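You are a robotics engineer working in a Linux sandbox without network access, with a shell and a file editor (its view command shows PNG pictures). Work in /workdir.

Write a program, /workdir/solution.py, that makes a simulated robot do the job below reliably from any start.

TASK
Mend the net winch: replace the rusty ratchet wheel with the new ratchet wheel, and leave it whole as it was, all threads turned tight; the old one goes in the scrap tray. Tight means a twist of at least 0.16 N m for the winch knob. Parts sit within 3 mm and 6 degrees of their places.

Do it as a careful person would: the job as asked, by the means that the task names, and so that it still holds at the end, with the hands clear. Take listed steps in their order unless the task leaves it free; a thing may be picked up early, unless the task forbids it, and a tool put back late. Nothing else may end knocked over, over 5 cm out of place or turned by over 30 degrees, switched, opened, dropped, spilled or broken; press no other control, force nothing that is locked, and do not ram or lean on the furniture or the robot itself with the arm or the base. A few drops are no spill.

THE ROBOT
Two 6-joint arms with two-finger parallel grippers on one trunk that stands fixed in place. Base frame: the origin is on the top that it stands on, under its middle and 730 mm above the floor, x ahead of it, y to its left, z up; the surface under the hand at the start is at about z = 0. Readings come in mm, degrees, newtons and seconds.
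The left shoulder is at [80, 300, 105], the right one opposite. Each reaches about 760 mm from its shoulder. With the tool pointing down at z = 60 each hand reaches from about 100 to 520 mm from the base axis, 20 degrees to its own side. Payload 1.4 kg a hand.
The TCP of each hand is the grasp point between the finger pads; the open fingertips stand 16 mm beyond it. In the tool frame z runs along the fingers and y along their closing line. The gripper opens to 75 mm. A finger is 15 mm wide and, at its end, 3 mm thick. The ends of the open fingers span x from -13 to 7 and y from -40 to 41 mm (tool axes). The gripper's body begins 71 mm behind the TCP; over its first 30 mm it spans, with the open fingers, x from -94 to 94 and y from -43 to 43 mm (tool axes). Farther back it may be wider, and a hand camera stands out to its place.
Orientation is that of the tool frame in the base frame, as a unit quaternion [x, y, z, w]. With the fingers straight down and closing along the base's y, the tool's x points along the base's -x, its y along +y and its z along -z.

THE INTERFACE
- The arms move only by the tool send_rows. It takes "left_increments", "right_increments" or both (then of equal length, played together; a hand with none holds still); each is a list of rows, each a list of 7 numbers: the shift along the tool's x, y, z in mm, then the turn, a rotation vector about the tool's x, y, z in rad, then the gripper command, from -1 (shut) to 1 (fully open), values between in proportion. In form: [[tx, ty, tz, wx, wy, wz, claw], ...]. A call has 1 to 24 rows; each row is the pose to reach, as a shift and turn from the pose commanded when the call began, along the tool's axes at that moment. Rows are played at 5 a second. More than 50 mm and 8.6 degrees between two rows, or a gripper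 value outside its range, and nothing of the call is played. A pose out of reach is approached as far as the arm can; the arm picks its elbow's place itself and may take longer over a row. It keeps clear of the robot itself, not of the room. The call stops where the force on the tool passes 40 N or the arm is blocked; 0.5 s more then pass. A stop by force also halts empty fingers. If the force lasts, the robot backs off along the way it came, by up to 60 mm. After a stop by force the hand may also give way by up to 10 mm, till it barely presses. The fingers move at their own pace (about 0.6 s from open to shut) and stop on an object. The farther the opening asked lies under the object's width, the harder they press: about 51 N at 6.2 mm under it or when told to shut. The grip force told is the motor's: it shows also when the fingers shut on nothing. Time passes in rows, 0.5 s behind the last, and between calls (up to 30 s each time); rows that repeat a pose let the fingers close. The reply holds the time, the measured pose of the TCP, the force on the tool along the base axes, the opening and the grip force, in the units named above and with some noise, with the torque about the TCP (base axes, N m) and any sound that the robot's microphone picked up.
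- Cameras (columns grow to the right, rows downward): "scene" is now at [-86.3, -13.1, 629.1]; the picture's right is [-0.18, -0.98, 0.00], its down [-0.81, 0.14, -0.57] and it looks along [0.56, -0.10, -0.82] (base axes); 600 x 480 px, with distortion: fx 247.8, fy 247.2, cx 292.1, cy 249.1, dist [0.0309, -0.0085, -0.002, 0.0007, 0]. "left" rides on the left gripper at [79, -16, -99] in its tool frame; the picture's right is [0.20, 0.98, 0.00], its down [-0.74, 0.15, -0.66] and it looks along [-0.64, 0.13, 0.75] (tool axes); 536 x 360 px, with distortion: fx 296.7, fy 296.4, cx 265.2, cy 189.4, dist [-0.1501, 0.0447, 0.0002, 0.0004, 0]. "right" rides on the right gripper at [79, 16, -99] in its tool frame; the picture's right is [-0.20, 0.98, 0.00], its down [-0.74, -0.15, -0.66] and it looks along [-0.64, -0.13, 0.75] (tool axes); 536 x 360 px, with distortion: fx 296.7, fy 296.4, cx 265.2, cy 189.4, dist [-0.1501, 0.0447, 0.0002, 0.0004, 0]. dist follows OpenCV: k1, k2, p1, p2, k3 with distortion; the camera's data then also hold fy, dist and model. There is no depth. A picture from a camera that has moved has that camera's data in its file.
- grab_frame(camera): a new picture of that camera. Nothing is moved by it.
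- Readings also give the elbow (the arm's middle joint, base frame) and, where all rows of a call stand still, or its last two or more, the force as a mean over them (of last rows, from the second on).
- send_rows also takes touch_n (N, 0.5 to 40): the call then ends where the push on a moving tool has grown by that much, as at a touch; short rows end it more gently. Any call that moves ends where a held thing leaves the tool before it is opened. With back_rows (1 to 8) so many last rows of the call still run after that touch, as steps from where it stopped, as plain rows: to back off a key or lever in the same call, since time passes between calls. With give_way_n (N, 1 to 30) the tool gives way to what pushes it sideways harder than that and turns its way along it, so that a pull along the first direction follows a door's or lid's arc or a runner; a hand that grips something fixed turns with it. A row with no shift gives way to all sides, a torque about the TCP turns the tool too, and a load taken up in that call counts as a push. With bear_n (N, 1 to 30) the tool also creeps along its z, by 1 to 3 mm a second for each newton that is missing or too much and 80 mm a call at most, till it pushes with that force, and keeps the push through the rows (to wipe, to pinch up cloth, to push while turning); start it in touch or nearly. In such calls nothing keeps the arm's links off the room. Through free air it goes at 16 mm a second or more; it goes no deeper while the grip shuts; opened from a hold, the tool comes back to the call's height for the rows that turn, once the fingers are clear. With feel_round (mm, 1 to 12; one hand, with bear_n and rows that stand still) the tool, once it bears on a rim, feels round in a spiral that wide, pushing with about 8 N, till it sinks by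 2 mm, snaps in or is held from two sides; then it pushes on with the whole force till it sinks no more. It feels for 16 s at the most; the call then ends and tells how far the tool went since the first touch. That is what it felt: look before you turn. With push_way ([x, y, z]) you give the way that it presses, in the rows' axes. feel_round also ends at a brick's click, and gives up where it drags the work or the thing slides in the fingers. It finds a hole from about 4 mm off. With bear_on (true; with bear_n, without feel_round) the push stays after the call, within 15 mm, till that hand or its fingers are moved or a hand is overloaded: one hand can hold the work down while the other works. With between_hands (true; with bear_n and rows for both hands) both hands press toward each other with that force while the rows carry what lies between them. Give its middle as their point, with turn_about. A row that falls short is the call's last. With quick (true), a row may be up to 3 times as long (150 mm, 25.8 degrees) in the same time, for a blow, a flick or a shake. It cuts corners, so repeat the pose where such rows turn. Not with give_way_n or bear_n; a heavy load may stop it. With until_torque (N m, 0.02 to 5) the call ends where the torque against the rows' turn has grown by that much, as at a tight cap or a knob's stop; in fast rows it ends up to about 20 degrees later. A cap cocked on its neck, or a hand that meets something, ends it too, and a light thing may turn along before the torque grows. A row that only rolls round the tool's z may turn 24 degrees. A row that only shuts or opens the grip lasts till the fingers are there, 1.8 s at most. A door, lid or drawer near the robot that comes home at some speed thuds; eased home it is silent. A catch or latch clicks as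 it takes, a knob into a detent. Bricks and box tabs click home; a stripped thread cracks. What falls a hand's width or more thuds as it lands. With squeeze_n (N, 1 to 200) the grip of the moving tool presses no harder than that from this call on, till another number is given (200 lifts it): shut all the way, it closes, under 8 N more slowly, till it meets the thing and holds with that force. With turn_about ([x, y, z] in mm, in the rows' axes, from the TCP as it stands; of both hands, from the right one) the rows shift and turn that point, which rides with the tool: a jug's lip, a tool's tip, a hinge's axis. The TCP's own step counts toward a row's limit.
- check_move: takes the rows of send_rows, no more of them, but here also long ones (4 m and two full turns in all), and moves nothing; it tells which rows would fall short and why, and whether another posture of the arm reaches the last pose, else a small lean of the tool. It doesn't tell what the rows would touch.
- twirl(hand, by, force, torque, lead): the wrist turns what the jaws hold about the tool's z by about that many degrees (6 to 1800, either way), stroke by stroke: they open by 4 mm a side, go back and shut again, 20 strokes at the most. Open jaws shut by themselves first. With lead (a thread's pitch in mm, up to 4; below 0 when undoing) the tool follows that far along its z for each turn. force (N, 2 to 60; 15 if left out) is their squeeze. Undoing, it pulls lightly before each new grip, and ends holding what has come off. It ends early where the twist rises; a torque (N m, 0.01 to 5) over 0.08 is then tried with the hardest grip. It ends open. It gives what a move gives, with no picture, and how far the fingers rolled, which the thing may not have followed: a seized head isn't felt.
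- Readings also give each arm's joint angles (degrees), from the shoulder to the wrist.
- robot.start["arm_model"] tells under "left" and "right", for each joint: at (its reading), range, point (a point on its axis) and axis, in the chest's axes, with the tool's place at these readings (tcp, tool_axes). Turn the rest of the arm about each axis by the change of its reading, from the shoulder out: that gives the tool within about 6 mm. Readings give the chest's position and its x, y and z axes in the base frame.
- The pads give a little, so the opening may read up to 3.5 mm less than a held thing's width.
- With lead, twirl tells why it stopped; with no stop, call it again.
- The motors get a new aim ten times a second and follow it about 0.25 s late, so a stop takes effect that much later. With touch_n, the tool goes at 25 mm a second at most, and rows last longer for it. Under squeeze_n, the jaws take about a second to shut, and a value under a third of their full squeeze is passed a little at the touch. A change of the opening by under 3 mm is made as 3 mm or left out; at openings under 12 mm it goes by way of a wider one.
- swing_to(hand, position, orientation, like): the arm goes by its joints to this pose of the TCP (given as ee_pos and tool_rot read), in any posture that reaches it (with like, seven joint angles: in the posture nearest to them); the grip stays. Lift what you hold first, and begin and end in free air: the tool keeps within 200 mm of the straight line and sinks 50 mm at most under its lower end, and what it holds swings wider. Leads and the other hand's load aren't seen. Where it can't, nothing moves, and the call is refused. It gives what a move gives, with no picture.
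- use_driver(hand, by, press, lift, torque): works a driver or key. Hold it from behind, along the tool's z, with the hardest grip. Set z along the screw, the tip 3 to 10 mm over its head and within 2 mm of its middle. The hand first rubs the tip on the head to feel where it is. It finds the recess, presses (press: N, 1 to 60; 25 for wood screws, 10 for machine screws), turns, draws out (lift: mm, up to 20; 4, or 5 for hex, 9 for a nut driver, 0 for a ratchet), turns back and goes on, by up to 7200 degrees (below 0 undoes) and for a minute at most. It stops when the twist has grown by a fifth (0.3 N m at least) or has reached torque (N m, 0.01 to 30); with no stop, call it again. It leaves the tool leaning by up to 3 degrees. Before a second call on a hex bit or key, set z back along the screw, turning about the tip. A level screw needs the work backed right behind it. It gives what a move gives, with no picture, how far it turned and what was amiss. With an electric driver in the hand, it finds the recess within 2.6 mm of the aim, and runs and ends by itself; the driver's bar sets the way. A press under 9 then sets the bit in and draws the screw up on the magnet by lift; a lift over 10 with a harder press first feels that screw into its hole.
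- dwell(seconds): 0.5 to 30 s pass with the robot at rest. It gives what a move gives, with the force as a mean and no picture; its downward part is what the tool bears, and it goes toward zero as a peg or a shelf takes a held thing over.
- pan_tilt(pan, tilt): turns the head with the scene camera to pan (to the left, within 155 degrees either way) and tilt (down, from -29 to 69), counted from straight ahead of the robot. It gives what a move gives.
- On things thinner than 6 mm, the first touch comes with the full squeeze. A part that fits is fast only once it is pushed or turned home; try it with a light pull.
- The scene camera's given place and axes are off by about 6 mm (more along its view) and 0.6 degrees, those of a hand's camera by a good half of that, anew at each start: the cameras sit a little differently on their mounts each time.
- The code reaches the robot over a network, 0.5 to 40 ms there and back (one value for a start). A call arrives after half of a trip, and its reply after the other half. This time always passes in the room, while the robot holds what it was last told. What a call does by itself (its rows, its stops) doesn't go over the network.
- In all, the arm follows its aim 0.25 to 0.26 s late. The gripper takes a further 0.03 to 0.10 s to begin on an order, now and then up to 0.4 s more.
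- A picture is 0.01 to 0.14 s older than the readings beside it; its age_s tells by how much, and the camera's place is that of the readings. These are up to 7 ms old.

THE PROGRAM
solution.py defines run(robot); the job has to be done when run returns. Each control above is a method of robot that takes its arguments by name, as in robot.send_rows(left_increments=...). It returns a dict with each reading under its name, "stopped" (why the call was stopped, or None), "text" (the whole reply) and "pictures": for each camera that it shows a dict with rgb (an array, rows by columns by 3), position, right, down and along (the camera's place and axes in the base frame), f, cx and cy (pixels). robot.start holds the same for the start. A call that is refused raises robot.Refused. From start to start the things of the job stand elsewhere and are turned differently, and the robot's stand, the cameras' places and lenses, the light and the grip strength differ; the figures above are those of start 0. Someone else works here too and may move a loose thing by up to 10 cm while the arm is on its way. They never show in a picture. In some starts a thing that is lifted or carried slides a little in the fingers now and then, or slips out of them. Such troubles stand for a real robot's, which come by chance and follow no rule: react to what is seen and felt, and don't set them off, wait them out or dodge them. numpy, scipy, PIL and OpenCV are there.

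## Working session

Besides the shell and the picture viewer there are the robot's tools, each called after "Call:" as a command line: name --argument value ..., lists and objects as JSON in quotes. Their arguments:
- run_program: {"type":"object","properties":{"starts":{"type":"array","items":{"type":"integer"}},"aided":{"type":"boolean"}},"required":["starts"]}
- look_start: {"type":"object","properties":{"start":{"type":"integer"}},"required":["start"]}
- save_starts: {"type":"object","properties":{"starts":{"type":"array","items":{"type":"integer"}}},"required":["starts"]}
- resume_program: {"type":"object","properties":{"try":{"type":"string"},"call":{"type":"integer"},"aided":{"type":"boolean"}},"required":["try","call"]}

Start 0 reads:
clock: 0.0
left_ee_pos: [397.1, 294.2, 119.5]
left_tool_rot: [-0.002, 1.0, -0.006, -0.007]
left_force: [-0.7, -0.1, -0.5]
left_wrist_torque: [-0.01, -0.05, 0.02]
left_opening: 75.0
left_grip_force: 0.0
left_joint angles: [0.6, 25.3, 0.0, 75.0, 80.5, 89.3, 0.8]
left_elbow: [193.0, 299.0, 344.0]
right_ee_pos: [398.9, -294.3, 126.8]
right_tool_rot: [0.002, 1.0, 0.005, -0.011]
right_force: [0.5, 0.5, -0.6]
right_wrist_torque: [-0.03, 0.0, -0.03]
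right_opening: 75.0
right_grip_force: 0.1
right_joint angles: [0.6, 26.4, 0.0, 71.9, 83.0, 89.4, 0.8]
right_elbow: [196.9, -299.0, 342.0]
chest position: [-0.1, 0.1, 105.1]
chest axes: [[1.0, 0.0, 0.0], [0.0, 1.0, 0.0], [0.0, 0.0, 1.0]]
head pan, tilt: [-10.1, 55.5]
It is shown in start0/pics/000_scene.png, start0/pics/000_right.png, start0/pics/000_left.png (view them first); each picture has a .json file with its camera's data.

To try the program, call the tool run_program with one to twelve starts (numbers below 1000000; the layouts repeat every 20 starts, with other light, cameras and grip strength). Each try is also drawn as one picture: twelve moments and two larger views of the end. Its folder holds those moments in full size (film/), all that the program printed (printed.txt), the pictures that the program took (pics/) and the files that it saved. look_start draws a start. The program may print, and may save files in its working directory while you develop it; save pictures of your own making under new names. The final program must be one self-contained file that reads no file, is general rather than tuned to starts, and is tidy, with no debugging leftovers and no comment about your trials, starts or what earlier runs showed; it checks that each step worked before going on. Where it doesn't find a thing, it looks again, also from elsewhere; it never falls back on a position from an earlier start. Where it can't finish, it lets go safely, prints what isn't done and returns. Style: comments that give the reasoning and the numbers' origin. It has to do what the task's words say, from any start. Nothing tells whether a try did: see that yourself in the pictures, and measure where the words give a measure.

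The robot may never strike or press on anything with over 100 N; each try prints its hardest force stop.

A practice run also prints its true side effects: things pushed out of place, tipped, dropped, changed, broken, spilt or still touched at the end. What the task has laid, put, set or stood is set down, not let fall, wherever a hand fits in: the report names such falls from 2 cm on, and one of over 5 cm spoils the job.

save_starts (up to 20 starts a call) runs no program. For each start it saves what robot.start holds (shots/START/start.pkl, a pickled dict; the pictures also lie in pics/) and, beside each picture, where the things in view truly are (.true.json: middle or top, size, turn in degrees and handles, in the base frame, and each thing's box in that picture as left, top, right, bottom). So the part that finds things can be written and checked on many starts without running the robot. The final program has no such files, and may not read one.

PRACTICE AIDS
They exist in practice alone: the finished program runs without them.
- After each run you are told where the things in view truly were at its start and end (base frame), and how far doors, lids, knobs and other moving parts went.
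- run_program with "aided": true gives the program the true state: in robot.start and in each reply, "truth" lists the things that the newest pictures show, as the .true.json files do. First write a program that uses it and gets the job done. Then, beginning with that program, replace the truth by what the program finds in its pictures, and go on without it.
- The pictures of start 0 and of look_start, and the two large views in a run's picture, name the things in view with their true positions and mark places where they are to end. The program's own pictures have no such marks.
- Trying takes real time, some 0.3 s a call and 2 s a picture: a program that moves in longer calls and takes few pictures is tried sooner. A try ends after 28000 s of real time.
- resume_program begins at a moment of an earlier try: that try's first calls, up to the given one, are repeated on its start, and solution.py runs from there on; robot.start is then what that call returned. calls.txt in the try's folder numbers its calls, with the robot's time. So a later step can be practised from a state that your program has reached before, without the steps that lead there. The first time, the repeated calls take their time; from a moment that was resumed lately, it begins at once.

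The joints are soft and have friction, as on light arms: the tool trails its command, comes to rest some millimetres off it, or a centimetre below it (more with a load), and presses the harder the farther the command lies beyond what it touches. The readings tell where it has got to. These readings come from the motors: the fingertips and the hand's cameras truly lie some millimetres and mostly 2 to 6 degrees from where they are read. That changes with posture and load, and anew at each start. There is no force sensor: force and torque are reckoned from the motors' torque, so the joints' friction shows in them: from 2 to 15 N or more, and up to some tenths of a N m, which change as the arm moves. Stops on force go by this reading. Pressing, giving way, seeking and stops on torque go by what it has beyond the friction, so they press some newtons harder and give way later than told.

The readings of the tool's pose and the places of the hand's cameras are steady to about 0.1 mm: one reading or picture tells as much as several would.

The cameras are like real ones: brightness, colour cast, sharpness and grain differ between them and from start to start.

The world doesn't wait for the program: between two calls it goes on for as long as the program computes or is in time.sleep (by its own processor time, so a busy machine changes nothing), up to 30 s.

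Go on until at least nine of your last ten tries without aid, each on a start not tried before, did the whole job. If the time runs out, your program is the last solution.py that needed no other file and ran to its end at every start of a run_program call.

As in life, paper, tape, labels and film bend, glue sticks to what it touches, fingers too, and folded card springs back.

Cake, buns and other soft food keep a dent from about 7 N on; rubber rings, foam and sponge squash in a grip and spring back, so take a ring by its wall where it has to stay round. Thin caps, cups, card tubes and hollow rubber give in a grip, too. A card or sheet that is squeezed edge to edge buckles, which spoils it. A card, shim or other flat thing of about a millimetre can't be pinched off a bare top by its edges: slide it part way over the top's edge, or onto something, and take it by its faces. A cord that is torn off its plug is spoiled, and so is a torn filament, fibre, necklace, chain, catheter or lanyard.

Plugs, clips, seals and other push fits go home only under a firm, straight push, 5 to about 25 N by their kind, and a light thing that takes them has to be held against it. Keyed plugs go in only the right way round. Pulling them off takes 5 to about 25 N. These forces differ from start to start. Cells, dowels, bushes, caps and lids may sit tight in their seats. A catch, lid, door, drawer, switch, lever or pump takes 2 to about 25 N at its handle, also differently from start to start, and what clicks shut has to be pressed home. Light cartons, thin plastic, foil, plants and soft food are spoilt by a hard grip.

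```bash
cd /workdir; ls -laR . | head -50; cat start0/pics/*.json; nproc; free -g; python3 -c "import numpy, scipy, cv2, PIL; print(numpy.__version__, scipy.__version__, cv2.__version__, PIL.__version__)"; python3 --version; pip list 2>/dev/null
```

```text
.:
total 16
drwxr-xr-x  4 agent agent 4096 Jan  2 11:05 .
drwxr-xr-x 22 root  root  4096 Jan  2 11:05 ..
drwxr-xr-x  2 agent agent 4096 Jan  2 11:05 pics
drwxr-xr-x  3 agent agent 4096 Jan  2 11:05 start0

./pics:
total 8
drwxr-xr-x 2 agent agent 4096 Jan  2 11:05 .
drwxr-xr-x 4 agent agent 4096 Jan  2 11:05 ..

./start0:
total 12
drwxr-xr-x 3 agent agent 4096 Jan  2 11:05 .
drwxr-xr-x 4 agent agent 4096 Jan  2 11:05 ..
drwxr-xr-x 2 agent agent 4096 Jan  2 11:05 pics

./start0/pics:
total 928
drwxr-xr-x 2 agent agent   4096 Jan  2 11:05 .
drwxr-xr-x 3 agent agent   4096 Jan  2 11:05 ..
-rw-r--r-- 1 agent agent    273 Jan  1  1970 000_left.json
-rw-r--r-- 1 agent agent 221048 Jan  1  1970 000_left.png
-rw-r--r-- 1 agent agent    275 Jan  1  1970 000_right.json
-rw-r--r-- 1 agent agent 286176 Jan  1  1970 000_right.png
-rw-r--r-- 1 agent agent    273 Jan  1  1970 000_scene.json
-rw-r--r-- 1 agent agent 419347 Jan  1  1970 000_scene.png
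{"position": [319.8, 278.2, 220.6], "right": [-0.2078, 0.9782, -0.009], "down": [0.7472, 0.1647, 0.6439], "along": [0.6313, 0.1271, -0.7651], "f": 296.7, "cx": 265.2, "cy": 189.4, "fy": 296.4, "dist": [-0.1501, 0.0447, 0.0002, 0.0004, 0], "model": "radial", "age_s": 0.038}{"position": [322.0, -279.6, 229.1], "right": [0.2056, 0.9786, 0.0047], "down": [0.7527, -0.1613, 0.6384], "along": [0.6255, -0.1277, -0.7697], "f": 296.7, "cx": 265.2, "cy": 189.4, "fy": 296.4, "dist": [-0.1501, 0.0447, 0.0002, 0.0004, 0], "model": "radial", "age_s": 0.039}{"position": [-86.3, -13.1, 629.1], "right": [-0.1756, -0.9845, 0.0], "down": [-0.8116, 0.1448, -0.566], "along": [0.5572, -0.0994, -0.8244], "f": 247.8, "cx": 292.1, "cy": 249.1, "fy": 247.2, "dist": [0.0309, -0.0085, -0.002, 0.0007, 0], "model": "radial", "age_s": 0.023}2
               total        used        free      shared  buff/cache   available
Mem:               3           0           3           0           0           3
Swap:              0           0           0
2.3.5 1.16.1 4.12.0 12.3.0
Python 3.13.15
```

View /workdir/start0/pics/000_scene.png

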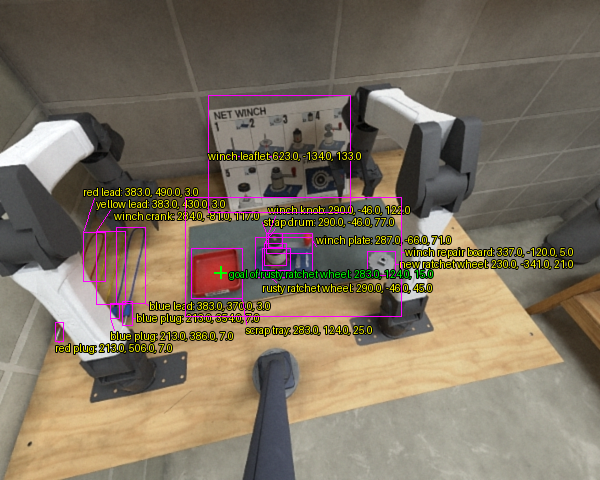

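View /workdir/start0/pics/000_right.png

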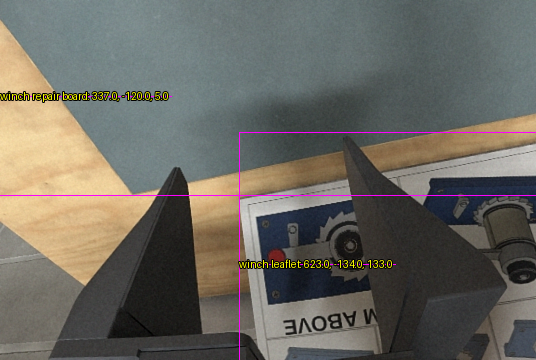

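View /workdir/start0/pics/000_left.png

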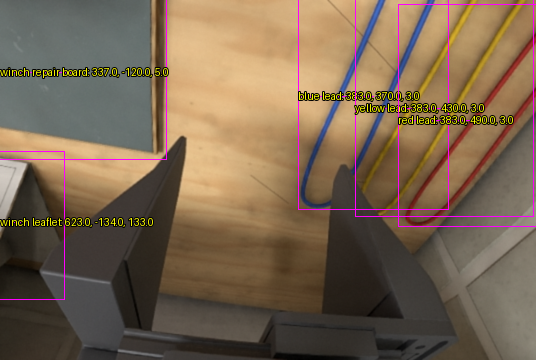

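Call:
save_starts --starts '[0,1,2,3,4,5,6,7,8,9,10,11,12,13,14,15,16,17,18,19]'

```text
shots/0: start.pkl, pics/000_scene.true.json, pics/000_right.true.json, pics/000_left.true.json
shots/1: start.pkl, pics/000_scene.true.json, pics/000_right.true.json, pics/000_left.true.json
shots/2: start.pkl, pics/000_scene.true.json, pics/000_right.true.json, pics/000_left.true.json
shots/3: start.pkl, pics/000_scene.true.json, pics/000_right.true.json, pics/000_left.true.json
shots/4: start.pkl, pics/000_scene.true.json, pics/000_right.true.json, pics/000_left.true.json
shots/5: start.pkl, pics/000_scene.true.json, pics/000_right.true.json, pics/000_left.true.json
shots/6: start.pkl, pics/000_scene.true.json, pics/000_right.true.json, pics/000_left.true.json
shots/7: start.pkl, pics/000_scene.true.json, pics/000_right.true.json, pics/000_left.true.json
shots/8: start.pkl, pics/000_scene.true.json, pics/000_right.true.json, pics/000_left.true.json
shots/9: start.pkl, pics/000_scene.true.json, pics/000_right.true.json, pics/000_left.true.json
shots/10: start.pkl, pics/000_scene.true.json, pics/000_right.true.json, pics/000_left.true.json
shots/11: start.pkl, pics/000_scene.true.json, pics/000_right.true.json, pics/000_left.true.json
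shots/12: start.pkl, pics/000_scene.true.json, pics/000_right.true.json, pics/000_left.true.json
shots/13: start.pkl, pics/000_scene.true.json, pics/000_right.true.json, pics/000_left.true.json
shots/14: start.pkl, pics/000_scene.true.json, pics/000_right.true.json, pics/000_left.true.json
shots/15: start.pkl, pics/000_scene.true.json, pics/000_right.true.json, pics/000_left.true.json
shots/16: start.pkl, pics/000_scene.true.json, pics/000_right.true.json, pics/000_left.true.json
shots/17: start.pkl, pics/000_scene.true.json, pics/000_right.true.json, pics/000_left.true.json
shots/18: start.pkl, pics/000_scene.true.json, pics/000_right.true.json, pics/000_left.true.json
shots/19: start.pkl, pics/000_scene.true.json, pics/000_right.true.json, pics/000_left.true.json
```

Call:
look_start --start 1

```text
clock: 0.0
left_ee_pos: [397.2, 294.3, 115.5]
left_tool_rot: [-0.002, 1.0, -0.006, -0.006]
left_force: [0.0, -0.2, -0.1]
left_wrist_torque: [0.02, 0.03, 0.02]
left_opening: 75.0
left_grip_force: 0.0
left_joint angles: [0.5, 25.1, 0.0, 76.1, 79.4, 89.3, 0.8]
left_elbow: [191.9, 299.0, 343.9]
right_ee_pos: [397.4, -293.7, 122.5]
right_tool_rot: [0.001, 1.0, 0.005, -0.01]
right_force: [0.7, 0.7, -0.7]
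right_wrist_torque: [-0.02, -0.02, 0.01]
right_opening: 75.0
right_grip_force: 0.1
right_joint angles: [0.6, 25.8, 0.0, 73.6, 81.7, 89.4, 0.8]
right_elbow: [195.1, -297.9, 343.1]
chest position: [0.1, -0.1, 104.9]
chest axes: [[1.0, 0.0, 0.0], [0.0, 1.0, 0.0], [0.0, 0.0, 1.0]]
head pan, tilt: [-16.8, 54.2]
pictures: runs/002_start1/pics/000_scene.png, runs/002_start1/pics/000_right.png, runs/002_start1/pics/000_left.png
```

```bash
cd /workdir; ls shots/0 shots/0/pics; cat shots/0/pics/000_scene.true.json; python3 -c "
import pickle
s=pickle.load(open('shots/0/start.pkl','rb'))
for k,v in s.items():
    if k=='pictures':
        for c,p in v.items():
            print(c,{kk:(vv if kk!='rgb' else vv.shape) for kk,vv in p.items()})
    else: print(k,repr(v))
"
```

```text
shots/0:
pics
start.pkl

shots/0/pics:
000_left.json
000_left.png
000_left.true.json
000_right.json
000_right.png
000_right.true.json
000_scene.json
000_scene.png
000_scene.true.json
{"time_s": 0.0, "things": [{"name": "winch plate", "centre": [287.0, -66.0, 71.0], "size": [160.0, 100.0, 120.0], "yaw": -100.0, "tilt": 0, "foot_top_z": [11.0, 131.0], "box": [255, 237, 312, 277]}, {"name": "new ratchet wheel", "centre": [230.0, -341.0, 21.0], "size": [78.0, 78.0, 21.0], "yaw": -134.0, "tilt": 0, "foot_top_z": [11.0, 32.0], "box": [367, 251, 395, 275]}, {"name": "strap drum", "centre": [290.0, -46.0, 77.0], "size": [56.0, 56.0, 74.0], "yaw": -100.0, "tilt": 0, "foot_top_z": [41.0, 114.0], "box": [264, 243, 286, 265]}, {"name": "winch crank", "centre": [284.0, -81.0, 117.0], "size": [116.0, 46.0, 44.0], "yaw": -100.0, "tilt": 0, "foot_top_z": [94.0, 139.0], "box": [266, 233, 312, 253]}, {"name": "winch knob", "centre": [290.0, -46.0, 122.0], "size": [36.0, 36.0, 14.0], "yaw": -100.0, "tilt": 0, "foot_top_z":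 [115.0, 129.0], "box": [268, 233, 282, 247]}, {"name": "rusty ratchet wheel", "centre": [290.0, -46.0, 45.0], "size": [78.0, 78.0, 21.0], "yaw": -100.0, "tilt": 0, "foot_top_z": [35.0, 56.0], "box": [262, 248, 290, 270]}, {"name": "winch scrap", "top": [283.0, 124.0, 15.0], "size": [119.0, 119.0], "yaw": -89.0}, {"name": "blue lead", "centre": [383.0, 370.0, 3.0], "corners": [[246.0, 386.0, 7.0], [246.0, 354.0, 7.0], [508.0, 358.0, 2.0], [508.0, 382.0, 2.0]], "top_z": 7.0, "box": [116, 227, 145, 303]}, {"name": "yellow lead", "centre": [383.0, 430.0, 3.0], "corners": [[246.0, 446.0, 7.0], [246.0, 414.0, 7.0], [508.0, 418.0, 2.0], [508.0, 442.0, 2.0]], "top_z": 7.0, "box": [96, 231, 125, 304]}, {"name": "blue plug", "centre": [213.0, 354.0, 7.0], "size": [14.0, 14.0, 70.0], "yaw": 90.0, "tilt": 90, "foot_top_z": [0.0, 14.0], "box": [122, 301, 132, 325]}, {"name": "winch repair board", "centre": [337.0, -120.0, 5.0], "size": [660.0, 300.0, 10.0], "yaw": -89.0, "tilt": 0, "foot_top_z": [0.0, 11.0], "box": [185, 197, 401, 316]}, {"name": "blue plug", "centre": [213.0, 386.0, 7.0], "size": [14.0, 14.0, 70.0], "yaw": 90.0, "tilt": 90, "foot_top_z": [0.0, 14.0], "box": [110, 303, 119, 318]}, {"name": "red lead", "centre": [383.0, 490.0, 3.0], "corners": [[246.0, 506.0, 7.0], [246.0, 474.0, 7.0], [508.0, 478.0, 2.0], [508.0, 502.0, 2.0]], "top_z": 7.0, "box": [83, 232, 105, 281]}, {"name": "scrap tray", "centre": [283.0, 124.0, 25.0], "size": [125.0, 125.0, 28.0], "yaw": -89.0, "tilt": 0, "foot_top_z": [11.0, 39.0], "box": [191, 248, 242, 298]}, {"name": "winch leaflet", "centre": [623.0, -134.0, 133.0], "size": [420.0, 193.0, 265.0], "yaw": -89.0, "tilt": 0, "foot_top_z": [0.0, 265.0], "box": [208, 95, 350, 212]}, {"name": "red plug", "centre": [213.0, 506.0, 7.0], "size": [14.0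, 14.0, 70.0], "yaw": 90.0, "tilt": 90, "foot_top_z": [0.0, 14.0], "box": [55, 322, 63, 341]}]}stopped None
text 'clock: 0.0\nleft_ee_pos: [397.1, 294.2, 119.5]\nleft_tool_rot: [-0.002, 1.0, -0.006, -0.007]\nleft_force: [-0.7, -0.1, -0.5]\nleft_wrist_torque: [-0.01, -0.05, 0.02]\nleft_opening: 75.0\nleft_grip_force: 0.0\nleft_joint angles: [0.6, 25.3, 0.0, 75.0, 80.5, 89.3, 0.8]\nleft_elbow: [193.0, 299.0, 344.0]\nright_ee_pos: [398.9, -294.3, 126.8]\nright_tool_rot: [0.002, 1.0, 0.005, -0.011]\nright_force: [0.5, 0.5, -0.6]\nright_wrist_torque: [-0.03, 0.0, -0.03]\nright_opening: 75.0\nright_grip_force: 0.1\nright_joint angles: [0.6, 26.4, 0.0, 71.9, 83.0, 89.4, 0.8]\nright_elbow: [196.9, -299.0, 342.0]\nchest position: [-0.1, 0.1, 105.1]\nchest axes: [[1.0, 0.0, 0.0], [0.0, 1.0, 0.0], [0.0, 0.0, 1.0]]\nhead pan, tilt: [-10.1, 55.5]'
clock 0.0
left_ee_pos [397.1, 294.2, 119.5]
left_tool_rot [-0.002, 1.0, -0.006, -0.007]
left_force [-0.7, -0.1, -0.5]
left_wrist_torque [-0.01, -0.05, 0.02]
left_opening 75.0
left_grip_force 0.0
left_joint angles [0.6, 25.3, 0.0, 75.0, 80.5, 89.3, 0.8]
left_elbow [193.0, 299.0, 344.0]
right_ee_pos [398.9, -294.3, 126.8]
right_tool_rot [0.002, 1.0, 0.005, -0.011]
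right_force [0.5, 0.5, -0.6]
right_wrist_torque [-0.03, 0.0, -0.03]
right_opening 75.0
right_grip_force 0.1
right_joint angles [0.6, 26.4, 0.0, 71.9, 83.0, 89.4, 0.8]
right_elbow [196.9, -299.0, 342.0]
chest position [-0.1, 0.1, 105.1]
chest axes [[1.0, 0.0, 0.0], [0.0, 1.0, 0.0], [0.0, 0.0, 1.0]]
head pan, tilt [-10.1, 55.5]
scene {'position': array([-86.3, -13.1, 629.1]), 'right': array([-0.1756, -0.9845,  0.    ]), 'down': array([-0.8116,  0.1448, -0.566 ]), 'along': array([ 0.5572, -0.0994, -0.8244]), 'f': 247.8, 'cx': 292.1, 'cy': 249.1, 'fy': 247.2, 'dist': array([ 0.0309, -0.0085, -0.002 ,  0.0007,  0.    ]), 'model': 'radial', 'age_s': 0.023, 'rgb': (480, 600, 3)}
right {'position': array([ 322. , -279.6,  229.1]), 'right': array([0.2056, 0.9786, 0.0047]), 'down': array([ 0.7527, -0.1613,  0.6384]), 'along': array([ 0.6255, -0.1277, -0.7697]), 'f': 296.7, 'cx': 265.2, 'cy': 189.4, 'fy': 296.4, 'dist': array([-0.1501,  0.0447,  0.0002,  0.0004,  0.    ]), 'model': 'radial', 'age_s': 0.039, 'rgb': (360, 536, 3)}
left {'position': array([319.8, 278.2, 220.6]), 'right': array([-0.2078,  0.9782, -0.009 ]), 'down': array([0.7472, 0.1647, 0.6439]), 'along': array([ 0.6313,  0.1271, -0.7651]), 'f': 296.7, 'cx': 265.2, 'cy': 189.4, 'fy': 296.4, 'dist': array([-0.1501,  0.0447,  0.0002,  0.0004,  0.    ]), 'model': 'radial', 'age_s': 0.038, 'rgb': (360, 536, 3)}
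arm_model {'left': {'at': [0.55, 25.29, 0.01, 75.0, 80.53, 89.3, 0.79], 'range': [[-148.0, 173.0], [-88.0, 118.0], [0.0, 0.0], [2.0, 175.0], [-88.0, 88.0], [2.0, 178.0], [-118.0, 118.0]], 'point': [[60.0, 300.0, -40.9], [80.0, 299.8, 0.0], [80.0, 299.8, 0.0], [192.8, 298.7, 238.7], [444.5, 296.3, 254.0], [483.0, 295.9, 179.5], [443.0, 295.9, 144.7]], 'axis': [[0.0, 0.0, -1.0], [0.0096, 1.0, 0.0], [0.0, 0.0, 0.0], [0.0096, 1.0, 0.0], [0.0096, 1.0, 0.0], [0.9999, -0.0096, -0.0143], [0.0144, 0.0121, 0.9998]], 'slides': [False, False, False, False, False, False, False], 'tcp': [397.1, 294.1, 14.4], 'tool_axes': [[-0.9999, -0.0041, 0.0144], [-0.0043, 0.9999, -0.012], [-0.0144, -0.0121, -0.9998]]}, 'right': {'at': [0.56, 26.38, 0.0, 71.86, 83.05, 89.4, 0.76], 'range': [[-148.0, 173.0], [-88.0, 118.0], [0.0, 0.0], [2.0, 175.0], [-88.0, 88.0], [2.0, 178.0], [-118.0, 118.0]], 'point': [[60.0, -300.0, -40.9], [80.0, -299.8, 0.0], [80.0, -299.8, 0.0], [197.3, -298.6, 236.6], [448.3, -296.2, 260.8], [486.2, -295.8, 186.0], [445.9, -295.8, 151.6]], 'axis': [[0.0, 0.0, 1.0], [-0.0098, 1.0, 0.0], [0.0, 0.0, 0.0], [-0.0098, 1.0, 0.0], [-0.0098, 1.0, 0.0], [-0.9997, -0.0098, 0.0224], [-0.0225, 0.0102, -0.9997]], 'slides': [False, False, False, False, False, False, False], 'tcp': [398.9, -294.3, 21.6], 'tool_axes': [[-0.9997, 0.0035, 0.0226], [0.0037, 0.9999, 0.0101], [-0.0225, 0.0102, -0.9997]]}}
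```

View /workdir/runs/002_start1/pics/000_scene.png

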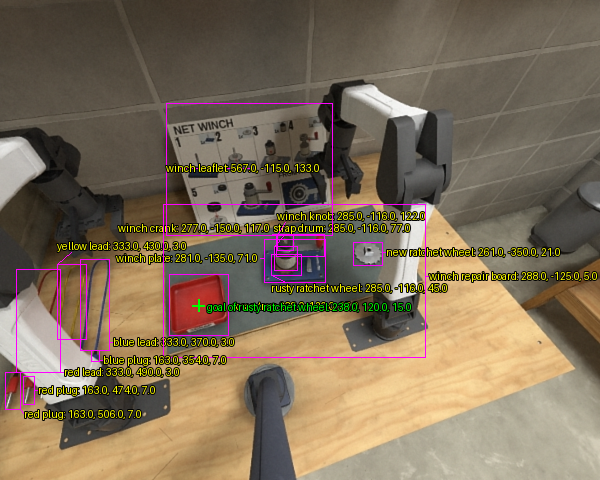

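```bash
cd /workdir; python3 -c "
import json,pickle
for i in range(20):
    t=json.load(open(f'shots/{i}/pics/000_scene.true.json'))['things']
    s=pickle.load(open(f'shots/{i}/start.pkl','rb'))
    print('---',i, s['left_ee_pos'], s['right_ee_pos'], s['chest position'], s['head pan, tilt'], s['pictures']['scene']['position'], s['pictures']['scene']['f'], s['pictures']['right']['f'], s['pictures']['right']['rgb'].shape)
    for x in sorted(t,key=lambda x:x['name']):
        if 'lead' in x['name'] or 'plug' in x['name']: continue
        print('   ',x['name'],x.get('centre',x.get('top')),x.get('size'),x.get('yaw'),x.get('foot_top_z'))
"
python3 -c "
import pickle,numpy as np
from PIL import Image
ims=[pickle.load(open(f'/workdir/shots/{i}/start.pkl','rb'))['pictures']['scene']['rgb'] for i in range(20)]
for k in range(2):
    rows=[np.hstack([im[60:400,100:500] for im in ims[k*10+r*4:min(k*10+r*4+4,k*10+10)]]+[np.zeros((340,400,3),np.uint8)]*(0 if r<2 else 2)) for r in range(3)]
    Image.fromarray(np.vstack(rows)).save(f'/workdir/pics/all{k}.png')
"
```

```text
--- 0 [397.1, 294.2, 119.5] [398.9, -294.3, 126.8] [-0.1, 0.1, 105.1] [-10.1, 55.5] [-86.3 -13.1 629.1] 247.8 296.7 (360, 536, 3)
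    new ratchet wheel [230.0, -341.0, 21.0] [78.0, 78.0, 21.0] -134.0 [11.0, 32.0]
    rusty ratchet wheel [290.0, -46.0, 45.0] [78.0, 78.0, 21.0] -100.0 [35.0, 56.0]
    scrap tray [283.0, 124.0, 25.0] [125.0, 125.0, 28.0] -89.0 [11.0, 39.0]
    strap drum [290.0, -46.0, 77.0] [56.0, 56.0, 74.0] -100.0 [41.0, 114.0]
    winch crank [284.0, -81.0, 117.0] [116.0, 46.0, 44.0] -100.0 [94.0, 139.0]
    winch knob [290.0, -46.0, 122.0] [36.0, 36.0, 14.0] -100.0 [115.0, 129.0]
    winch leaflet [623.0, -134.0, 133.0] [420.0, 193.0, 265.0] -89.0 [0.0, 265.0]
    winch plate [287.0, -66.0, 71.0] [160.0, 100.0, 120.0] -100.0 [11.0, 131.0]
    winch repair board [337.0, -120.0, 5.0] [660.0, 300.0, 10.0] -89.0 [0.0, 11.0]
    winch scrap [283.0, 124.0, 15.0] [119.0, 119.0] -89.0 None
--- 1 [397.2, 294.3, 115.5] [397.4, -293.7, 122.5] [0.1, -0.1, 104.9] [-16.8, 54.2] [-86.9 -22.1 630.9] 263.9 296.7 (360, 536, 3)
    new ratchet wheel [261.0, -350.0, 21.0] [78.0, 78.0, 21.0] -108.0 [11.0, 32.0]
    rusty ratchet wheel [285.0, -116.0, 45.0] [78.0, 78.0, 21.0] -104.0 [35.0, 56.0]
    scrap tray [238.0, 120.0, 25.0] [125.0, 125.0, 28.0] -90.0 [11.0, 39.0]
    strap drum [285.0, -116.0, 77.0] [56.0, 56.0, 74.0] -104.0 [41.0, 114.0]
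    winch crank [277.0, -150.0, 117.0] [116.0, 46.0, 44.0] -104.0 [94.0, 139.0]
    winch knob [285.0, -116.0, 122.0] [36.0, 36.0, 14.0] -104.0 [115.0, 129.0]
    winch leaflet [567.0, -115.0, 133.0] [420.0, 193.0, 265.0] -91.0 [0.0, 265.0]
    winch plate [281.0, -135.0, 71.0] [160.0, 100.0, 120.0] -104.0 [11.0, 131.0]
    winch repair board [288.0, -125.0, 5.0] [660.0, 300.0, 10.0] -90.0 [0.0, 11.0]
    winch scrap [238.0, 120.0, 15.0] [119.0, 119.0] -90.0 None
--- 2 [397.4, 293.3, 113.0] [398.7, -293.3, 121.2] [-0.1, -0.0, 105.1] [6.2, 53.3] [-83.2   8.4 632.1] 300.6 296.7 (360, 536, 3)
    new ratchet wheel [310.0, -226.0, 21.0] [78.0, 78.0, 21.0] -132.0 [11.0, 32.0]
    rusty ratchet wheel [339.0, 56.0, 45.0] [78.0, 78.0, 21.0] -83.0 [35.0, 56.0]
    scrap tray [287.0, 264.0, 25.0] [125.0, 125.0, 28.0] -90.0 [11.0, 39.0]
    strap drum [339.0, 56.0, 77.0] [56.0, 56.0, 74.0] -83.0 [41.0, 114.0]
    winch crank [343.0, 21.0, 117.0] [116.0, 46.0, 44.0] -83.0 [94.0, 139.0]
    winch knob [339.0, 56.0, 122.0] [36.0, 36.0, 14.0] -83.0 [115.0, 129.0]
    winch leaflet [630.0, 124.0, 133.0] [420.0, 193.0, 265.0] -88.0 [0.0, 265.0]
    winch plate [341.0, 36.0, 71.0] [160.0, 100.0, 120.0] -83.0 [11.0, 131.0]
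    winch repair board [337.0, 19.0, 5.0] [660.0, 300.0, 10.0] -90.0 [0.0, 11.0]
    winch scrap [287.0, 264.0, 15.0] [119.0, 119.0] -90.0 None
--- 3 [398.0, 294.1, 113.7] [397.0, -294.0, 125.2] [-0.0, 0.1, 105.0] [1.1, 59.7] [-90.    1.3 623.9] 284.7 296.7 (360, 536, 3)
    new ratchet wheel [240.0, -174.0, 21.0] [78.0, 78.0, 21.0] 45.0 [11.0, 32.0]
    rusty ratchet wheel [321.0, 52.0, 45.0] [78.0, 78.0, 21.0] -76.0 [35.0, 56.0]
    scrap tray [296.0, 218.0, 25.0] [125.0, 125.0, 28.0] -92.0 [11.0, 39.0]
    strap drum [321.0, 52.0, 77.0] [56.0, 56.0, 74.0] -76.0 [41.0, 114.0]
    winch crank [329.0, 18.0, 117.0] [116.0, 46.0, 44.0] -76.0 [94.0, 139.0]
    winch knob [321.0, 52.0, 122.0] [36.0, 36.0, 14.0] -76.0 [115.0, 129.0]
    winch leaflet [623.0, -46.0, 133.0] [420.0, 193.0, 265.0] -92.0 [0.0, 265.0]
    winch plate [326.0, 33.0, 71.0] [160.0, 100.0, 120.0] -76.0 [11.0, 131.0]
    winch repair board [335.0, -28.0, 5.0] [660.0, 300.0, 10.0] -92.0 [0.0, 11.0]
    winch scrap [296.0, 218.0, 15.0] [119.0, 119.0] -92.0 None
--- 4 [397.9, 293.8, 114.2] [397.8, -294.4, 121.6] [0.1, -0.0, 104.9] [11.0, 52.7] [-83.4  14.9 632.9] 249.7 296.7 (360, 536, 3)
    new ratchet wheel [225.0, -169.0, 21.0] [78.0, 78.0, 21.0] -16.0 [11.0, 32.0]
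    rusty ratchet wheel [306.0, 75.0, 45.0] [78.0, 78.0, 21.0] -47.0 [35.0, 56.0]
    scrap tray [280.0, 255.0, 25.0] [125.0, 125.0, 28.0] -89.0 [11.0, 39.0]
    strap drum [306.0, 75.0, 77.0] [56.0, 56.0, 74.0] -47.0 [41.0, 114.0]
    winch crank [330.0, 49.0, 117.0] [116.0, 46.0, 44.0] -47.0 [94.0, 139.0]
    winch knob [306.0, 75.0, 122.0] [36.0, 36.0, 14.0] -47.0 [115.0, 129.0]
    winch leaflet [610.0, 54.0, 133.0] [420.0, 193.0, 265.0] -89.0 [0.0, 265.0]
    winch plate [320.0, 60.0, 71.0] [160.0, 100.0, 120.0] -47.0 [11.0, 131.0]
    winch repair board [334.0, 11.0, 5.0] [660.0, 300.0, 10.0] -89.0 [0.0, 11.0]
    winch scrap [280.0, 255.0, 15.0] [119.0, 119.0] -89.0 None
--- 5 [397.5, 293.6, 114.6] [397.7, -295.1, 121.2] [0.1, -0.0, 105.0] [4.3, 55.9] [-85.8   5.6 628.7] 289.9 296.7 (360, 536, 3)
    new ratchet wheel [292.0, -187.0, 21.0] [78.0, 78.0, 21.0] 18.0 [11.0, 32.0]
    rusty ratchet wheel [283.0, 3.0, 45.0] [78.0, 78.0, 21.0] -37.0 [35.0, 56.0]
    scrap tray [279.0, 204.0, 25.0] [125.0, 125.0, 28.0] -89.0 [11.0, 39.0]
    strap drum [283.0, 3.0, 77.0] [56.0, 56.0, 74.0] -37.0 [41.0, 114.0]
    winch crank [311.0, -18.0, 117.0] [116.0, 46.0, 44.0] -37.0 [94.0, 139.0]
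    winch knob [283.0, 3.0, 122.0] [36.0, 36.0, 14.0] -37.0 [115.0, 129.0]
    winch leaflet [622.0, 11.0, 133.0] [420.0, 193.0, 265.0] -87.0 [0.0, 265.0]
    winch plate [299.0, -9.0, 71.0] [160.0, 100.0, 120.0] -37.0 [11.0, 131.0]
    winch repair board [335.0, -39.0, 5.0] [660.0, 300.0, 10.0] -89.0 [0.0, 11.0]
    winch scrap [279.0, 204.0, 15.0] [119.0, 119.0] -89.0 None
--- 6 [397.6, 294.4, 114.4] [397.8, -293.8, 121.7] [0.0, 0.1, 105.1] [-10.9, 49.5] [-80.2 -15.5 637.3] 238.5 296.7 (360, 536, 3)
    new ratchet wheel [240.0, -183.0, 21.0] [78.0, 78.0, 21.0] -108.0 [11.0, 32.0]
    rusty ratchet wheel [353.0, 4.0, 45.0] [78.0, 78.0, 21.0] -51.0 [35.0, 56.0]
    scrap tray [286.0, 226.0, 25.0] [125.0, 125.0, 28.0] -90.0 [11.0, 39.0]
    strap drum [353.0, 4.0, 77.0] [56.0, 56.0, 74.0] -51.0 [41.0, 114.0]
    winch crank [375.0, -23.0, 117.0] [116.0, 46.0, 44.0] -51.0 [94.0, 139.0]
    winch knob [353.0, 4.0, 122.0] [36.0, 36.0, 14.0] -51.0 [115.0, 129.0]
    winch leaflet [624.0, -10.0, 133.0] [420.0, 193.0, 265.0] -88.0 [0.0, 265.0]
    winch plate [366.0, -12.0, 71.0] [160.0, 100.0, 120.0] -51.0 [11.0, 131.0]
    winch repair board [338.0, -19.0, 5.0] [660.0, 300.0, 10.0] -90.0 [0.0, 11.0]
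    winch scrap [286.0, 226.0, 15.0] [119.0, 119.0] -90.0 None
--- 7 [396.5, 293.4, 110.2] [397.8, -293.5, 120.9] [-0.1, -0.0, 105.1] [4.6, 58.6] [-89.    5.7 625.2] 263.1 296.7 (360, 536, 3)
    new ratchet wheel [262.0, -177.0, 21.0] [78.0, 78.0, 21.0] 100.0 [11.0, 32.0]
    rusty ratchet wheel [278.0, 49.0, 45.0] [78.0, 78.0, 21.0] -83.0 [35.0, 56.0]
    scrap tray [280.0, 244.0, 25.0] [125.0, 125.0, 28.0] -94.0 [11.0, 39.0]
    strap drum [278.0, 49.0, 77.0] [56.0, 56.0, 74.0] -83.0 [41.0, 114.0]
    winch crank [282.0, 14.0, 117.0] [116.0, 46.0, 44.0] -83.0 [94.0, 139.0]
    winch knob [278.0, 49.0, 122.0] [36.0, 36.0, 14.0] -83.0 [115.0, 129.0]
    winch leaflet [611.0, -25.0, 133.0] [420.0, 193.0, 265.0] -94.0 [0.0, 265.0]
    winch plate [280.0, 29.0, 71.0] [160.0, 100.0, 120.0] -83.0 [11.0, 131.0]
    winch repair board [314.0, -3.0, 5.0] [660.0, 300.0, 10.0] -94.0 [0.0, 11.0]
    winch scrap [280.0, 244.0, 15.0] [119.0, 119.0] -94.0 None
--- 8 [398.4, 293.6, 113.8] [397.7, -294.0, 122.0] [-0.1, -0.1, 105.1] [-13.3, 50.7] [-82.1 -18.5 635.7] 299.4 296.7 (360, 536, 3)
    new ratchet wheel [228.0, -185.0, 21.0] [78.0, 78.0, 21.0] 13.0 [11.0, 32.0]
    rusty ratchet wheel [377.0, -11.0, 45.0] [78.0, 78.0, 21.0] -133.0 [35.0, 56.0]
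    scrap tray [288.0, 170.0, 25.0] [125.0, 125.0, 28.0] -90.0 [11.0, 39.0]
    strap drum [377.0, -11.0, 77.0] [56.0, 56.0, 74.0] -133.0 [41.0, 114.0]
    winch crank [353.0, -37.0, 117.0] [116.0, 46.0, 44.0] -133.0 [94.0, 139.0]
    winch knob [377.0, -11.0, 122.0] [36.0, 36.0, 14.0] -133.0 [115.0, 129.0]
    winch leaflet [621.0, -185.0, 133.0] [420.0, 193.0, 265.0] -90.0 [0.0, 265.0]
    winch plate [363.0, -26.0, 71.0] [160.0, 100.0, 120.0] -133.0 [11.0, 131.0]
    winch repair board [338.0, -75.0, 5.0] [660.0, 300.0, 10.0] -90.0 [0.0, 11.0]
    winch scrap [288.0, 170.0, 15.0] [119.0, 119.0] -90.0 None
--- 9 [397.4, 294.3, 113.5] [398.0, -294.5, 121.1] [0.1, -0.1, 105.0] [-16.4, 53.2] [-85.6 -21.9 632.3] 273.6 296.7 (360, 536, 3)
    new ratchet wheel [203.0, -342.0, 21.0] [78.0, 78.0, 21.0] -127.0 [11.0, 32.0]
    rusty ratchet wheel [250.0, -69.0, 45.0] [78.0, 78.0, 21.0] -89.0 [35.0, 56.0]
    scrap tray [288.0, 120.0, 25.0] [125.0, 125.0, 28.0] -90.0 [11.0, 39.0]
    strap drum [250.0, -69.0, 77.0] [56.0, 56.0, 74.0] -89.0 [41.0, 114.0]
    winch crank [250.0, -104.0, 117.0] [116.0, 46.0, 44.0] -89.0 [94.0, 139.0]
    winch knob [250.0, -69.0, 122.0] [36.0, 36.0, 14.0] -89.0 [115.0, 129.0]
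    winch leaflet [623.0, -145.0, 133.0] [420.0, 193.0, 265.0] -93.0 [0.0, 265.0]
    winch plate [250.0, -89.0, 71.0] [160.0, 100.0, 120.0] -89.0 [11.0, 131.0]
    winch repair board [338.0, -125.0, 5.0] [660.0, 300.0, 10.0] -90.0 [0.0, 11.0]
    winch scrap [288.0, 120.0, 15.0] [119.0, 119.0] -90.0 None
--- 10 [397.6, 293.9, 113.5] [397.5, -294.2, 121.1] [-0.0, -0.1, 105.0] [1.5, 54.1] [-83.6   2.1 631. ] 240.7 296.7 (360, 536, 3)
    new ratchet wheel [232.0, -213.0, 21.0] [78.0, 78.0, 21.0] 22.0 [11.0, 32.0]
    rusty ratchet wheel [288.0, 22.0, 45.0] [78.0, 78.0, 21.0] -103.0 [35.0, 56.0]
    scrap tray [278.0, 222.0, 25.0] [125.0, 125.0, 28.0] -89.0 [11.0, 39.0]
    strap drum [288.0, 22.0, 77.0] [56.0, 56.0, 74.0] -103.0 [41.0, 114.0]
    winch crank [280.0, -12.0, 117.0] [116.0, 46.0, 44.0] -103.0 [94.0, 139.0]
    winch knob [288.0, 22.0, 122.0] [36.0, 36.0, 14.0] -103.0 [115.0, 129.0]
    winch plate [283.0, 3.0, 71.0] [160.0, 100.0, 120.0] -103.0 [11.0, 131.0]
    winch repair board [331.0, -22.0, 5.0] [660.0, 300.0, 10.0] -89.0 [0.0, 11.0]
    winch scrap [278.0, 222.0, 15.0] [119.0, 119.0] -89.0 None
--- 11 [397.8, 294.3, 104.2] [397.7, -294.7, 123.5] [0.1, -0.0, 105.0] [6.4, 57.4] [-87.8   8.2 626.7] 293.8 296.7 (360, 536, 3)
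    new ratchet wheel [312.0, -258.0, 21.0] [78.0, 78.0, 21.0] 79.0 [11.0, 32.0]
    rusty ratchet wheel [327.0, 9.0, 45.0] [78.0, 78.0, 21.0] -98.0 [35.0, 56.0]
    scrap tray [302.0, 226.0, 25.0] [125.0, 125.0, 28.0] -94.0 [11.0, 39.0]
    strap drum [327.0, 9.0, 77.0] [56.0, 56.0, 74.0] -98.0 [41.0, 114.0]
    winch crank [322.0, -26.0, 117.0] [116.0, 46.0, 44.0] -98.0 [94.0, 139.0]
    winch knob [327.0, 9.0, 122.0] [36.0, 36.0, 14.0] -98.0 [115.0, 129.0]
    winch leaflet [627.0, 23.0, 133.0] [420.0, 193.0, 265.0] -89.0 [0.0, 265.0]
    winch plate [324.0, -11.0, 71.0] [160.0, 100.0, 120.0] -98.0 [11.0, 131.0]
    winch repair board [334.0, -22.0, 5.0] [660.0, 300.0, 10.0] -94.0 [0.0, 11.0]
    winch scrap [302.0, 226.0, 15.0] [119.0, 119.0] -94.0 None
--- 12 [397.0, 294.4, 113.9] [397.5, -294.3, 121.4] [-0.0, 0.1, 105.1] [-17.9, 57.8] [-91.3 -22.2 626.2] 304.4 296.7 (360, 536, 3)
    new ratchet wheel [268.0, -331.0, 21.0] [78.0, 78.0, 21.0] -39.0 [11.0, 32.0]
    rusty ratchet wheel [226.0, -8.0, 45.0] [78.0, 78.0, 21.0] -101.0 [35.0, 56.0]
    scrap tray [238.0, 156.0, 25.0] [125.0, 125.0, 28.0] -90.0 [11.0, 39.0]
    strap drum [226.0, -8.0, 77.0] [56.0, 56.0, 74.0] -101.0 [41.0, 114.0]
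    winch crank [219.0, -43.0, 117.0] [116.0, 46.0, 44.0] -101.0 [94.0, 139.0]
    winch knob [226.0, -8.0, 122.0] [36.0, 36.0, 14.0] -101.0 [115.0, 129.0]
    winch leaflet [564.0, -75.0, 133.0] [420.0, 193.0, 265.0] -87.0 [0.0, 265.0]
    winch plate [222.0, -28.0, 71.0] [160.0, 100.0, 120.0] -101.0 [11.0, 131.0]
    winch repair board [287.0, -90.0, 5.0] [660.0, 300.0, 10.0] -90.0 [0.0, 11.0]
    winch scrap [238.0, 156.0, 15.0] [119.0, 119.0] -90.0 None
--- 13 [396.8, 293.5, 114.5] [397.1, -294.4, 121.6] [0.0, -0.2, 105.0] [11.7, 61.5] [-93.7  13.7 621.7] 243.6 296.7 (360, 536, 3)
    new ratchet wheel [204.0, -192.0, 21.0] [78.0, 78.0, 21.0] 57.0 [11.0, 32.0]
    rusty ratchet wheel [338.0, 72.0, 45.0] [78.0, 78.0, 21.0] -62.0 [35.0, 56.0]
    scrap tray [293.0, 261.0, 25.0] [125.0, 125.0, 28.0] -91.0 [11.0, 39.0]
    strap drum [338.0, 72.0, 77.0] [56.0, 56.0, 74.0] -62.0 [41.0, 114.0]
    winch crank [355.0, 40.0, 117.0] [116.0, 46.0, 44.0] -62.0 [94.0, 139.0]
    winch knob [338.0, 72.0, 122.0] [36.0, 36.0, 14.0] -62.0 [115.0, 129.0]
    winch leaflet [633.0, 43.0, 133.0] [420.0, 193.0, 265.0] -89.0 [0.0, 265.0]
    winch plate [348.0, 54.0, 71.0] [160.0, 100.0, 120.0] -62.0 [11.0, 131.0]
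    winch repair board [336.0, 15.0, 5.0] [660.0, 300.0, 10.0] -91.0 [0.0, 11.0]
    winch scrap [293.0, 261.0, 15.0] [119.0, 119.0] -91.0 None
--- 14 [396.9, 294.0, 113.7] [398.4, -294.2, 121.1] [-0.1, -0.0, 104.9] [-30.2, 59.4] [-99.2 -35.4 624.2] 261.9 296.7 (360, 536, 3)
    new ratchet wheel [285.0, -390.0, 21.0] [78.0, 78.0, 21.0] 141.0 [11.0, 32.0]
    rusty ratchet wheel [298.0, -127.0, 45.0] [78.0, 78.0, 21.0] -55.0 [35.0, 56.0]
    strap drum [298.0, -127.0, 77.0] [56.0, 56.0, 74.0] -55.0 [41.0, 114.0]
    winch crank [319.0, -155.0, 117.0] [116.0, 46.0, 44.0] -55.0 [94.0, 139.0]
    winch knob [298.0, -127.0, 122.0] [36.0, 36.0, 14.0] -55.0 [115.0, 129.0]
    winch leaflet [632.0, -172.0, 133.0] [420.0, 193.0, 265.0] -91.0 [0.0, 265.0]
    winch plate [310.0, -143.0, 71.0] [160.0, 100.0, 120.0] -55.0 [11.0, 131.0]
    winch repair board [335.0, -186.0, 5.0] [660.0, 300.0, 10.0] -92.0 [0.0, 11.0]
    winch scrap [295.0, 61.0, 15.0] [119.0, 119.0] -92.0 None
--- 15 [396.5, 293.8, 113.3] [398.3, -295.0, 120.8] [0.0, -0.0, 105.1] [2.3, 60.4] [-91.    2.8 623. ] 307.3 296.7 (360, 536, 3)
    new ratchet wheel [159.0, -114.0, 21.0] [78.0, 78.0, 21.0] 67.0 [11.0, 32.0]
    rusty ratchet wheel [322.0, -133.0, 45.0] [78.0, 78.0, 21.0] -94.0 [35.0, 56.0]
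    scrap tray [240.0, 163.0, 25.0] [125.0, 125.0, 28.0] -91.0 [11.0, 39.0]
    strap drum [322.0, -133.0, 77.0] [56.0, 56.0, 74.0] -94.0 [41.0, 114.0]
    winch crank [320.0, -168.0, 117.0] [116.0, 46.0, 44.0] -94.0 [94.0, 139.0]
    winch knob [322.0, -133.0, 122.0] [36.0, 36.0, 14.0] -94.0 [115.0, 129.0]
    winch leaflet [566.0, -120.0, 133.0] [420.0, 193.0, 265.0] -91.0 [0.0, 265.0]
    winch plate [321.0, -153.0, 71.0] [160.0, 100.0, 120.0] -94.0 [11.0, 131.0]
    winch repair board [287.0, -83.0, 5.0] [660.0, 300.0, 10.0] -91.0 [0.0, 11.0]
    winch scrap [240.0, 163.0, 15.0] [119.0, 119.0] -91.0 None
--- 16 [395.7, 294.5, 118.6] [398.3, -294.8, 121.5] [0.0, -0.0, 105.1] [13.0, 66.0] [-99.8  13.9 616.6] 249.4 296.7 (360, 536, 3)
    new ratchet wheel [258.0, -189.0, 21.0] [78.0, 78.0, 21.0] -123.0 [11.0, 32.0]
    rusty ratchet wheel [291.0, -5.0, 45.0] [78.0, 78.0, 21.0] -99.0 [35.0, 56.0]
    scrap tray [290.0, 152.0, 25.0] [125.0, 125.0, 28.0] -93.0 [11.0, 39.0]
    strap drum [291.0, -5.0, 77.0] [56.0, 56.0, 74.0] -99.0 [41.0, 114.0]
    winch crank [285.0, -40.0, 117.0] [116.0, 46.0, 44.0] -99.0 [94.0, 139.0]
    winch knob [291.0, -5.0, 122.0] [36.0, 36.0, 14.0] -99.0 [115.0, 129.0]
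    winch leaflet [623.0, -47.0, 133.0] [420.0, 193.0, 265.0] -91.0 [0.0, 265.0]
    winch plate [287.0, -25.0, 71.0] [160.0, 100.0, 120.0] -99.0 [11.0, 131.0]
    winch repair board [329.0, -95.0, 5.0] [660.0, 300.0, 10.0] -93.0 [0.0, 11.0]
    winch scrap [290.0, 152.0, 15.0] [119.0, 119.0] -93.0 None
--- 17 [397.4, 294.0, 113.3] [398.0, -294.8, 120.9] [-0.0, 0.1, 105.0] [22.2, 53.8] [-88.9  29.1 631.4] 238.7 296.7 (360, 536, 3)
    new ratchet wheel [214.0, -151.0, 21.0] [78.0, 78.0, 21.0] 86.0 [11.0, 32.0]
    rusty ratchet wheel [327.0, 75.0, 45.0] [78.0, 78.0, 21.0] -92.0 [35.0, 56.0]
    scrap tray [286.0, 235.0, 25.0] [125.0, 125.0, 28.0] -93.0 [11.0, 39.0]
    strap drum [327.0, 75.0, 77.0] [56.0, 56.0, 74.0] -92.0 [41.0, 114.0]
    winch crank [325.0, 40.0, 117.0] [116.0, 46.0, 44.0] -92.0 [94.0, 139.0]
    winch knob [327.0, 75.0, 122.0] [36.0, 36.0, 14.0] -92.0 [115.0, 129.0]
    winch leaflet [629.0, -46.0, 133.0] [420.0, 193.0, 265.0] -88.0 [0.0, 265.0]
    winch plate [326.0, 55.0, 71.0] [160.0, 100.0, 120.0] -92.0 [11.0, 131.0]
    winch repair board [325.0, -12.0, 5.0] [660.0, 300.0, 10.0] -93.0 [0.0, 11.0]
    winch scrap [286.0, 235.0, 15.0] [119.0, 119.0] -93.0 None
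--- 18 [397.4, 292.9, 114.2] [398.3, -293.3, 121.4] [0.1, 0.1, 105.1] [-3.4, 50.3] [-79.8  -4.8 636.1] 243.3 296.7 (360, 536, 3)
    new ratchet wheel [217.0, -194.0, 21.0] [78.0, 78.0, 21.0] -171.0 [11.0, 32.0]
    rusty ratchet wheel [385.0, 37.0, 45.0] [78.0, 78.0, 21.0] -144.0 [35.0, 56.0]
    scrap tray [297.0, 248.0, 25.0] [125.0, 125.0, 28.0] -94.0 [11.0, 39.0]
    strap drum [385.0, 37.0, 77.0] [56.0, 56.0, 74.0] -144.0 [41.0, 114.0]
    winch crank [357.0, 16.0, 117.0] [116.0, 46.0, 44.0] -144.0 [94.0, 139.0]
    winch knob [385.0, 37.0, 122.0] [36.0, 36.0, 14.0] -144.0 [115.0, 129.0]
    winch leaflet [631.0, 45.0, 133.0] [420.0, 193.0, 265.0] -89.0 [0.0, 265.0]
    winch plate [369.0, 25.0, 71.0] [160.0, 100.0, 120.0] -144.0 [11.0, 131.0]
    winch repair board [328.0, 0.0, 5.0] [660.0, 300.0, 10.0] -94.0 [0.0, 11.0]
    winch scrap [297.0, 248.0, 15.0] [119.0, 119.0] -94.0 None
--- 19 [397.3, 293.4, 114.5] [398.2, -294.3, 121.3] [0.0, 0.0, 105.0] [-2.8, 55.7] [-85.4  -3.7 628.9] 244.2 296.7 (360, 536, 3)
    new ratchet wheel [236.0, -215.0, 21.0] [78.0, 78.0, 21.0] -54.0 [11.0, 32.0]
    rusty ratchet wheel [381.0, -23.0, 45.0] [78.0, 78.0, 21.0] -137.0 [35.0, 56.0]
    scrap tray [287.0, 162.0, 25.0] [125.0, 125.0, 28.0] -90.0 [11.0, 39.0]
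    strap drum [381.0, -23.0, 77.0] [56.0, 56.0, 74.0] -137.0 [41.0, 114.0]
    winch crank [355.0, -47.0, 117.0] [116.0, 46.0, 44.0] -137.0 [94.0, 139.0]
    winch knob [381.0, -23.0, 122.0] [36.0, 36.0, 14.0] -137.0 [115.0, 129.0]
    winch leaflet [612.0, -105.0, 133.0] [420.0, 193.0, 265.0] -92.0 [0.0, 265.0]
    winch plate [366.0, -37.0, 71.0] [160.0, 100.0, 120.0] -137.0 [11.0, 131.0]
    winch repair board [338.0, -83.0, 5.0] [660.0, 300.0, 10.0] -90.0 [0.0, 11.0]
    winch scrap [287.0, 162.0, 15.0] [119.0, 119.0] -90.0 None
```

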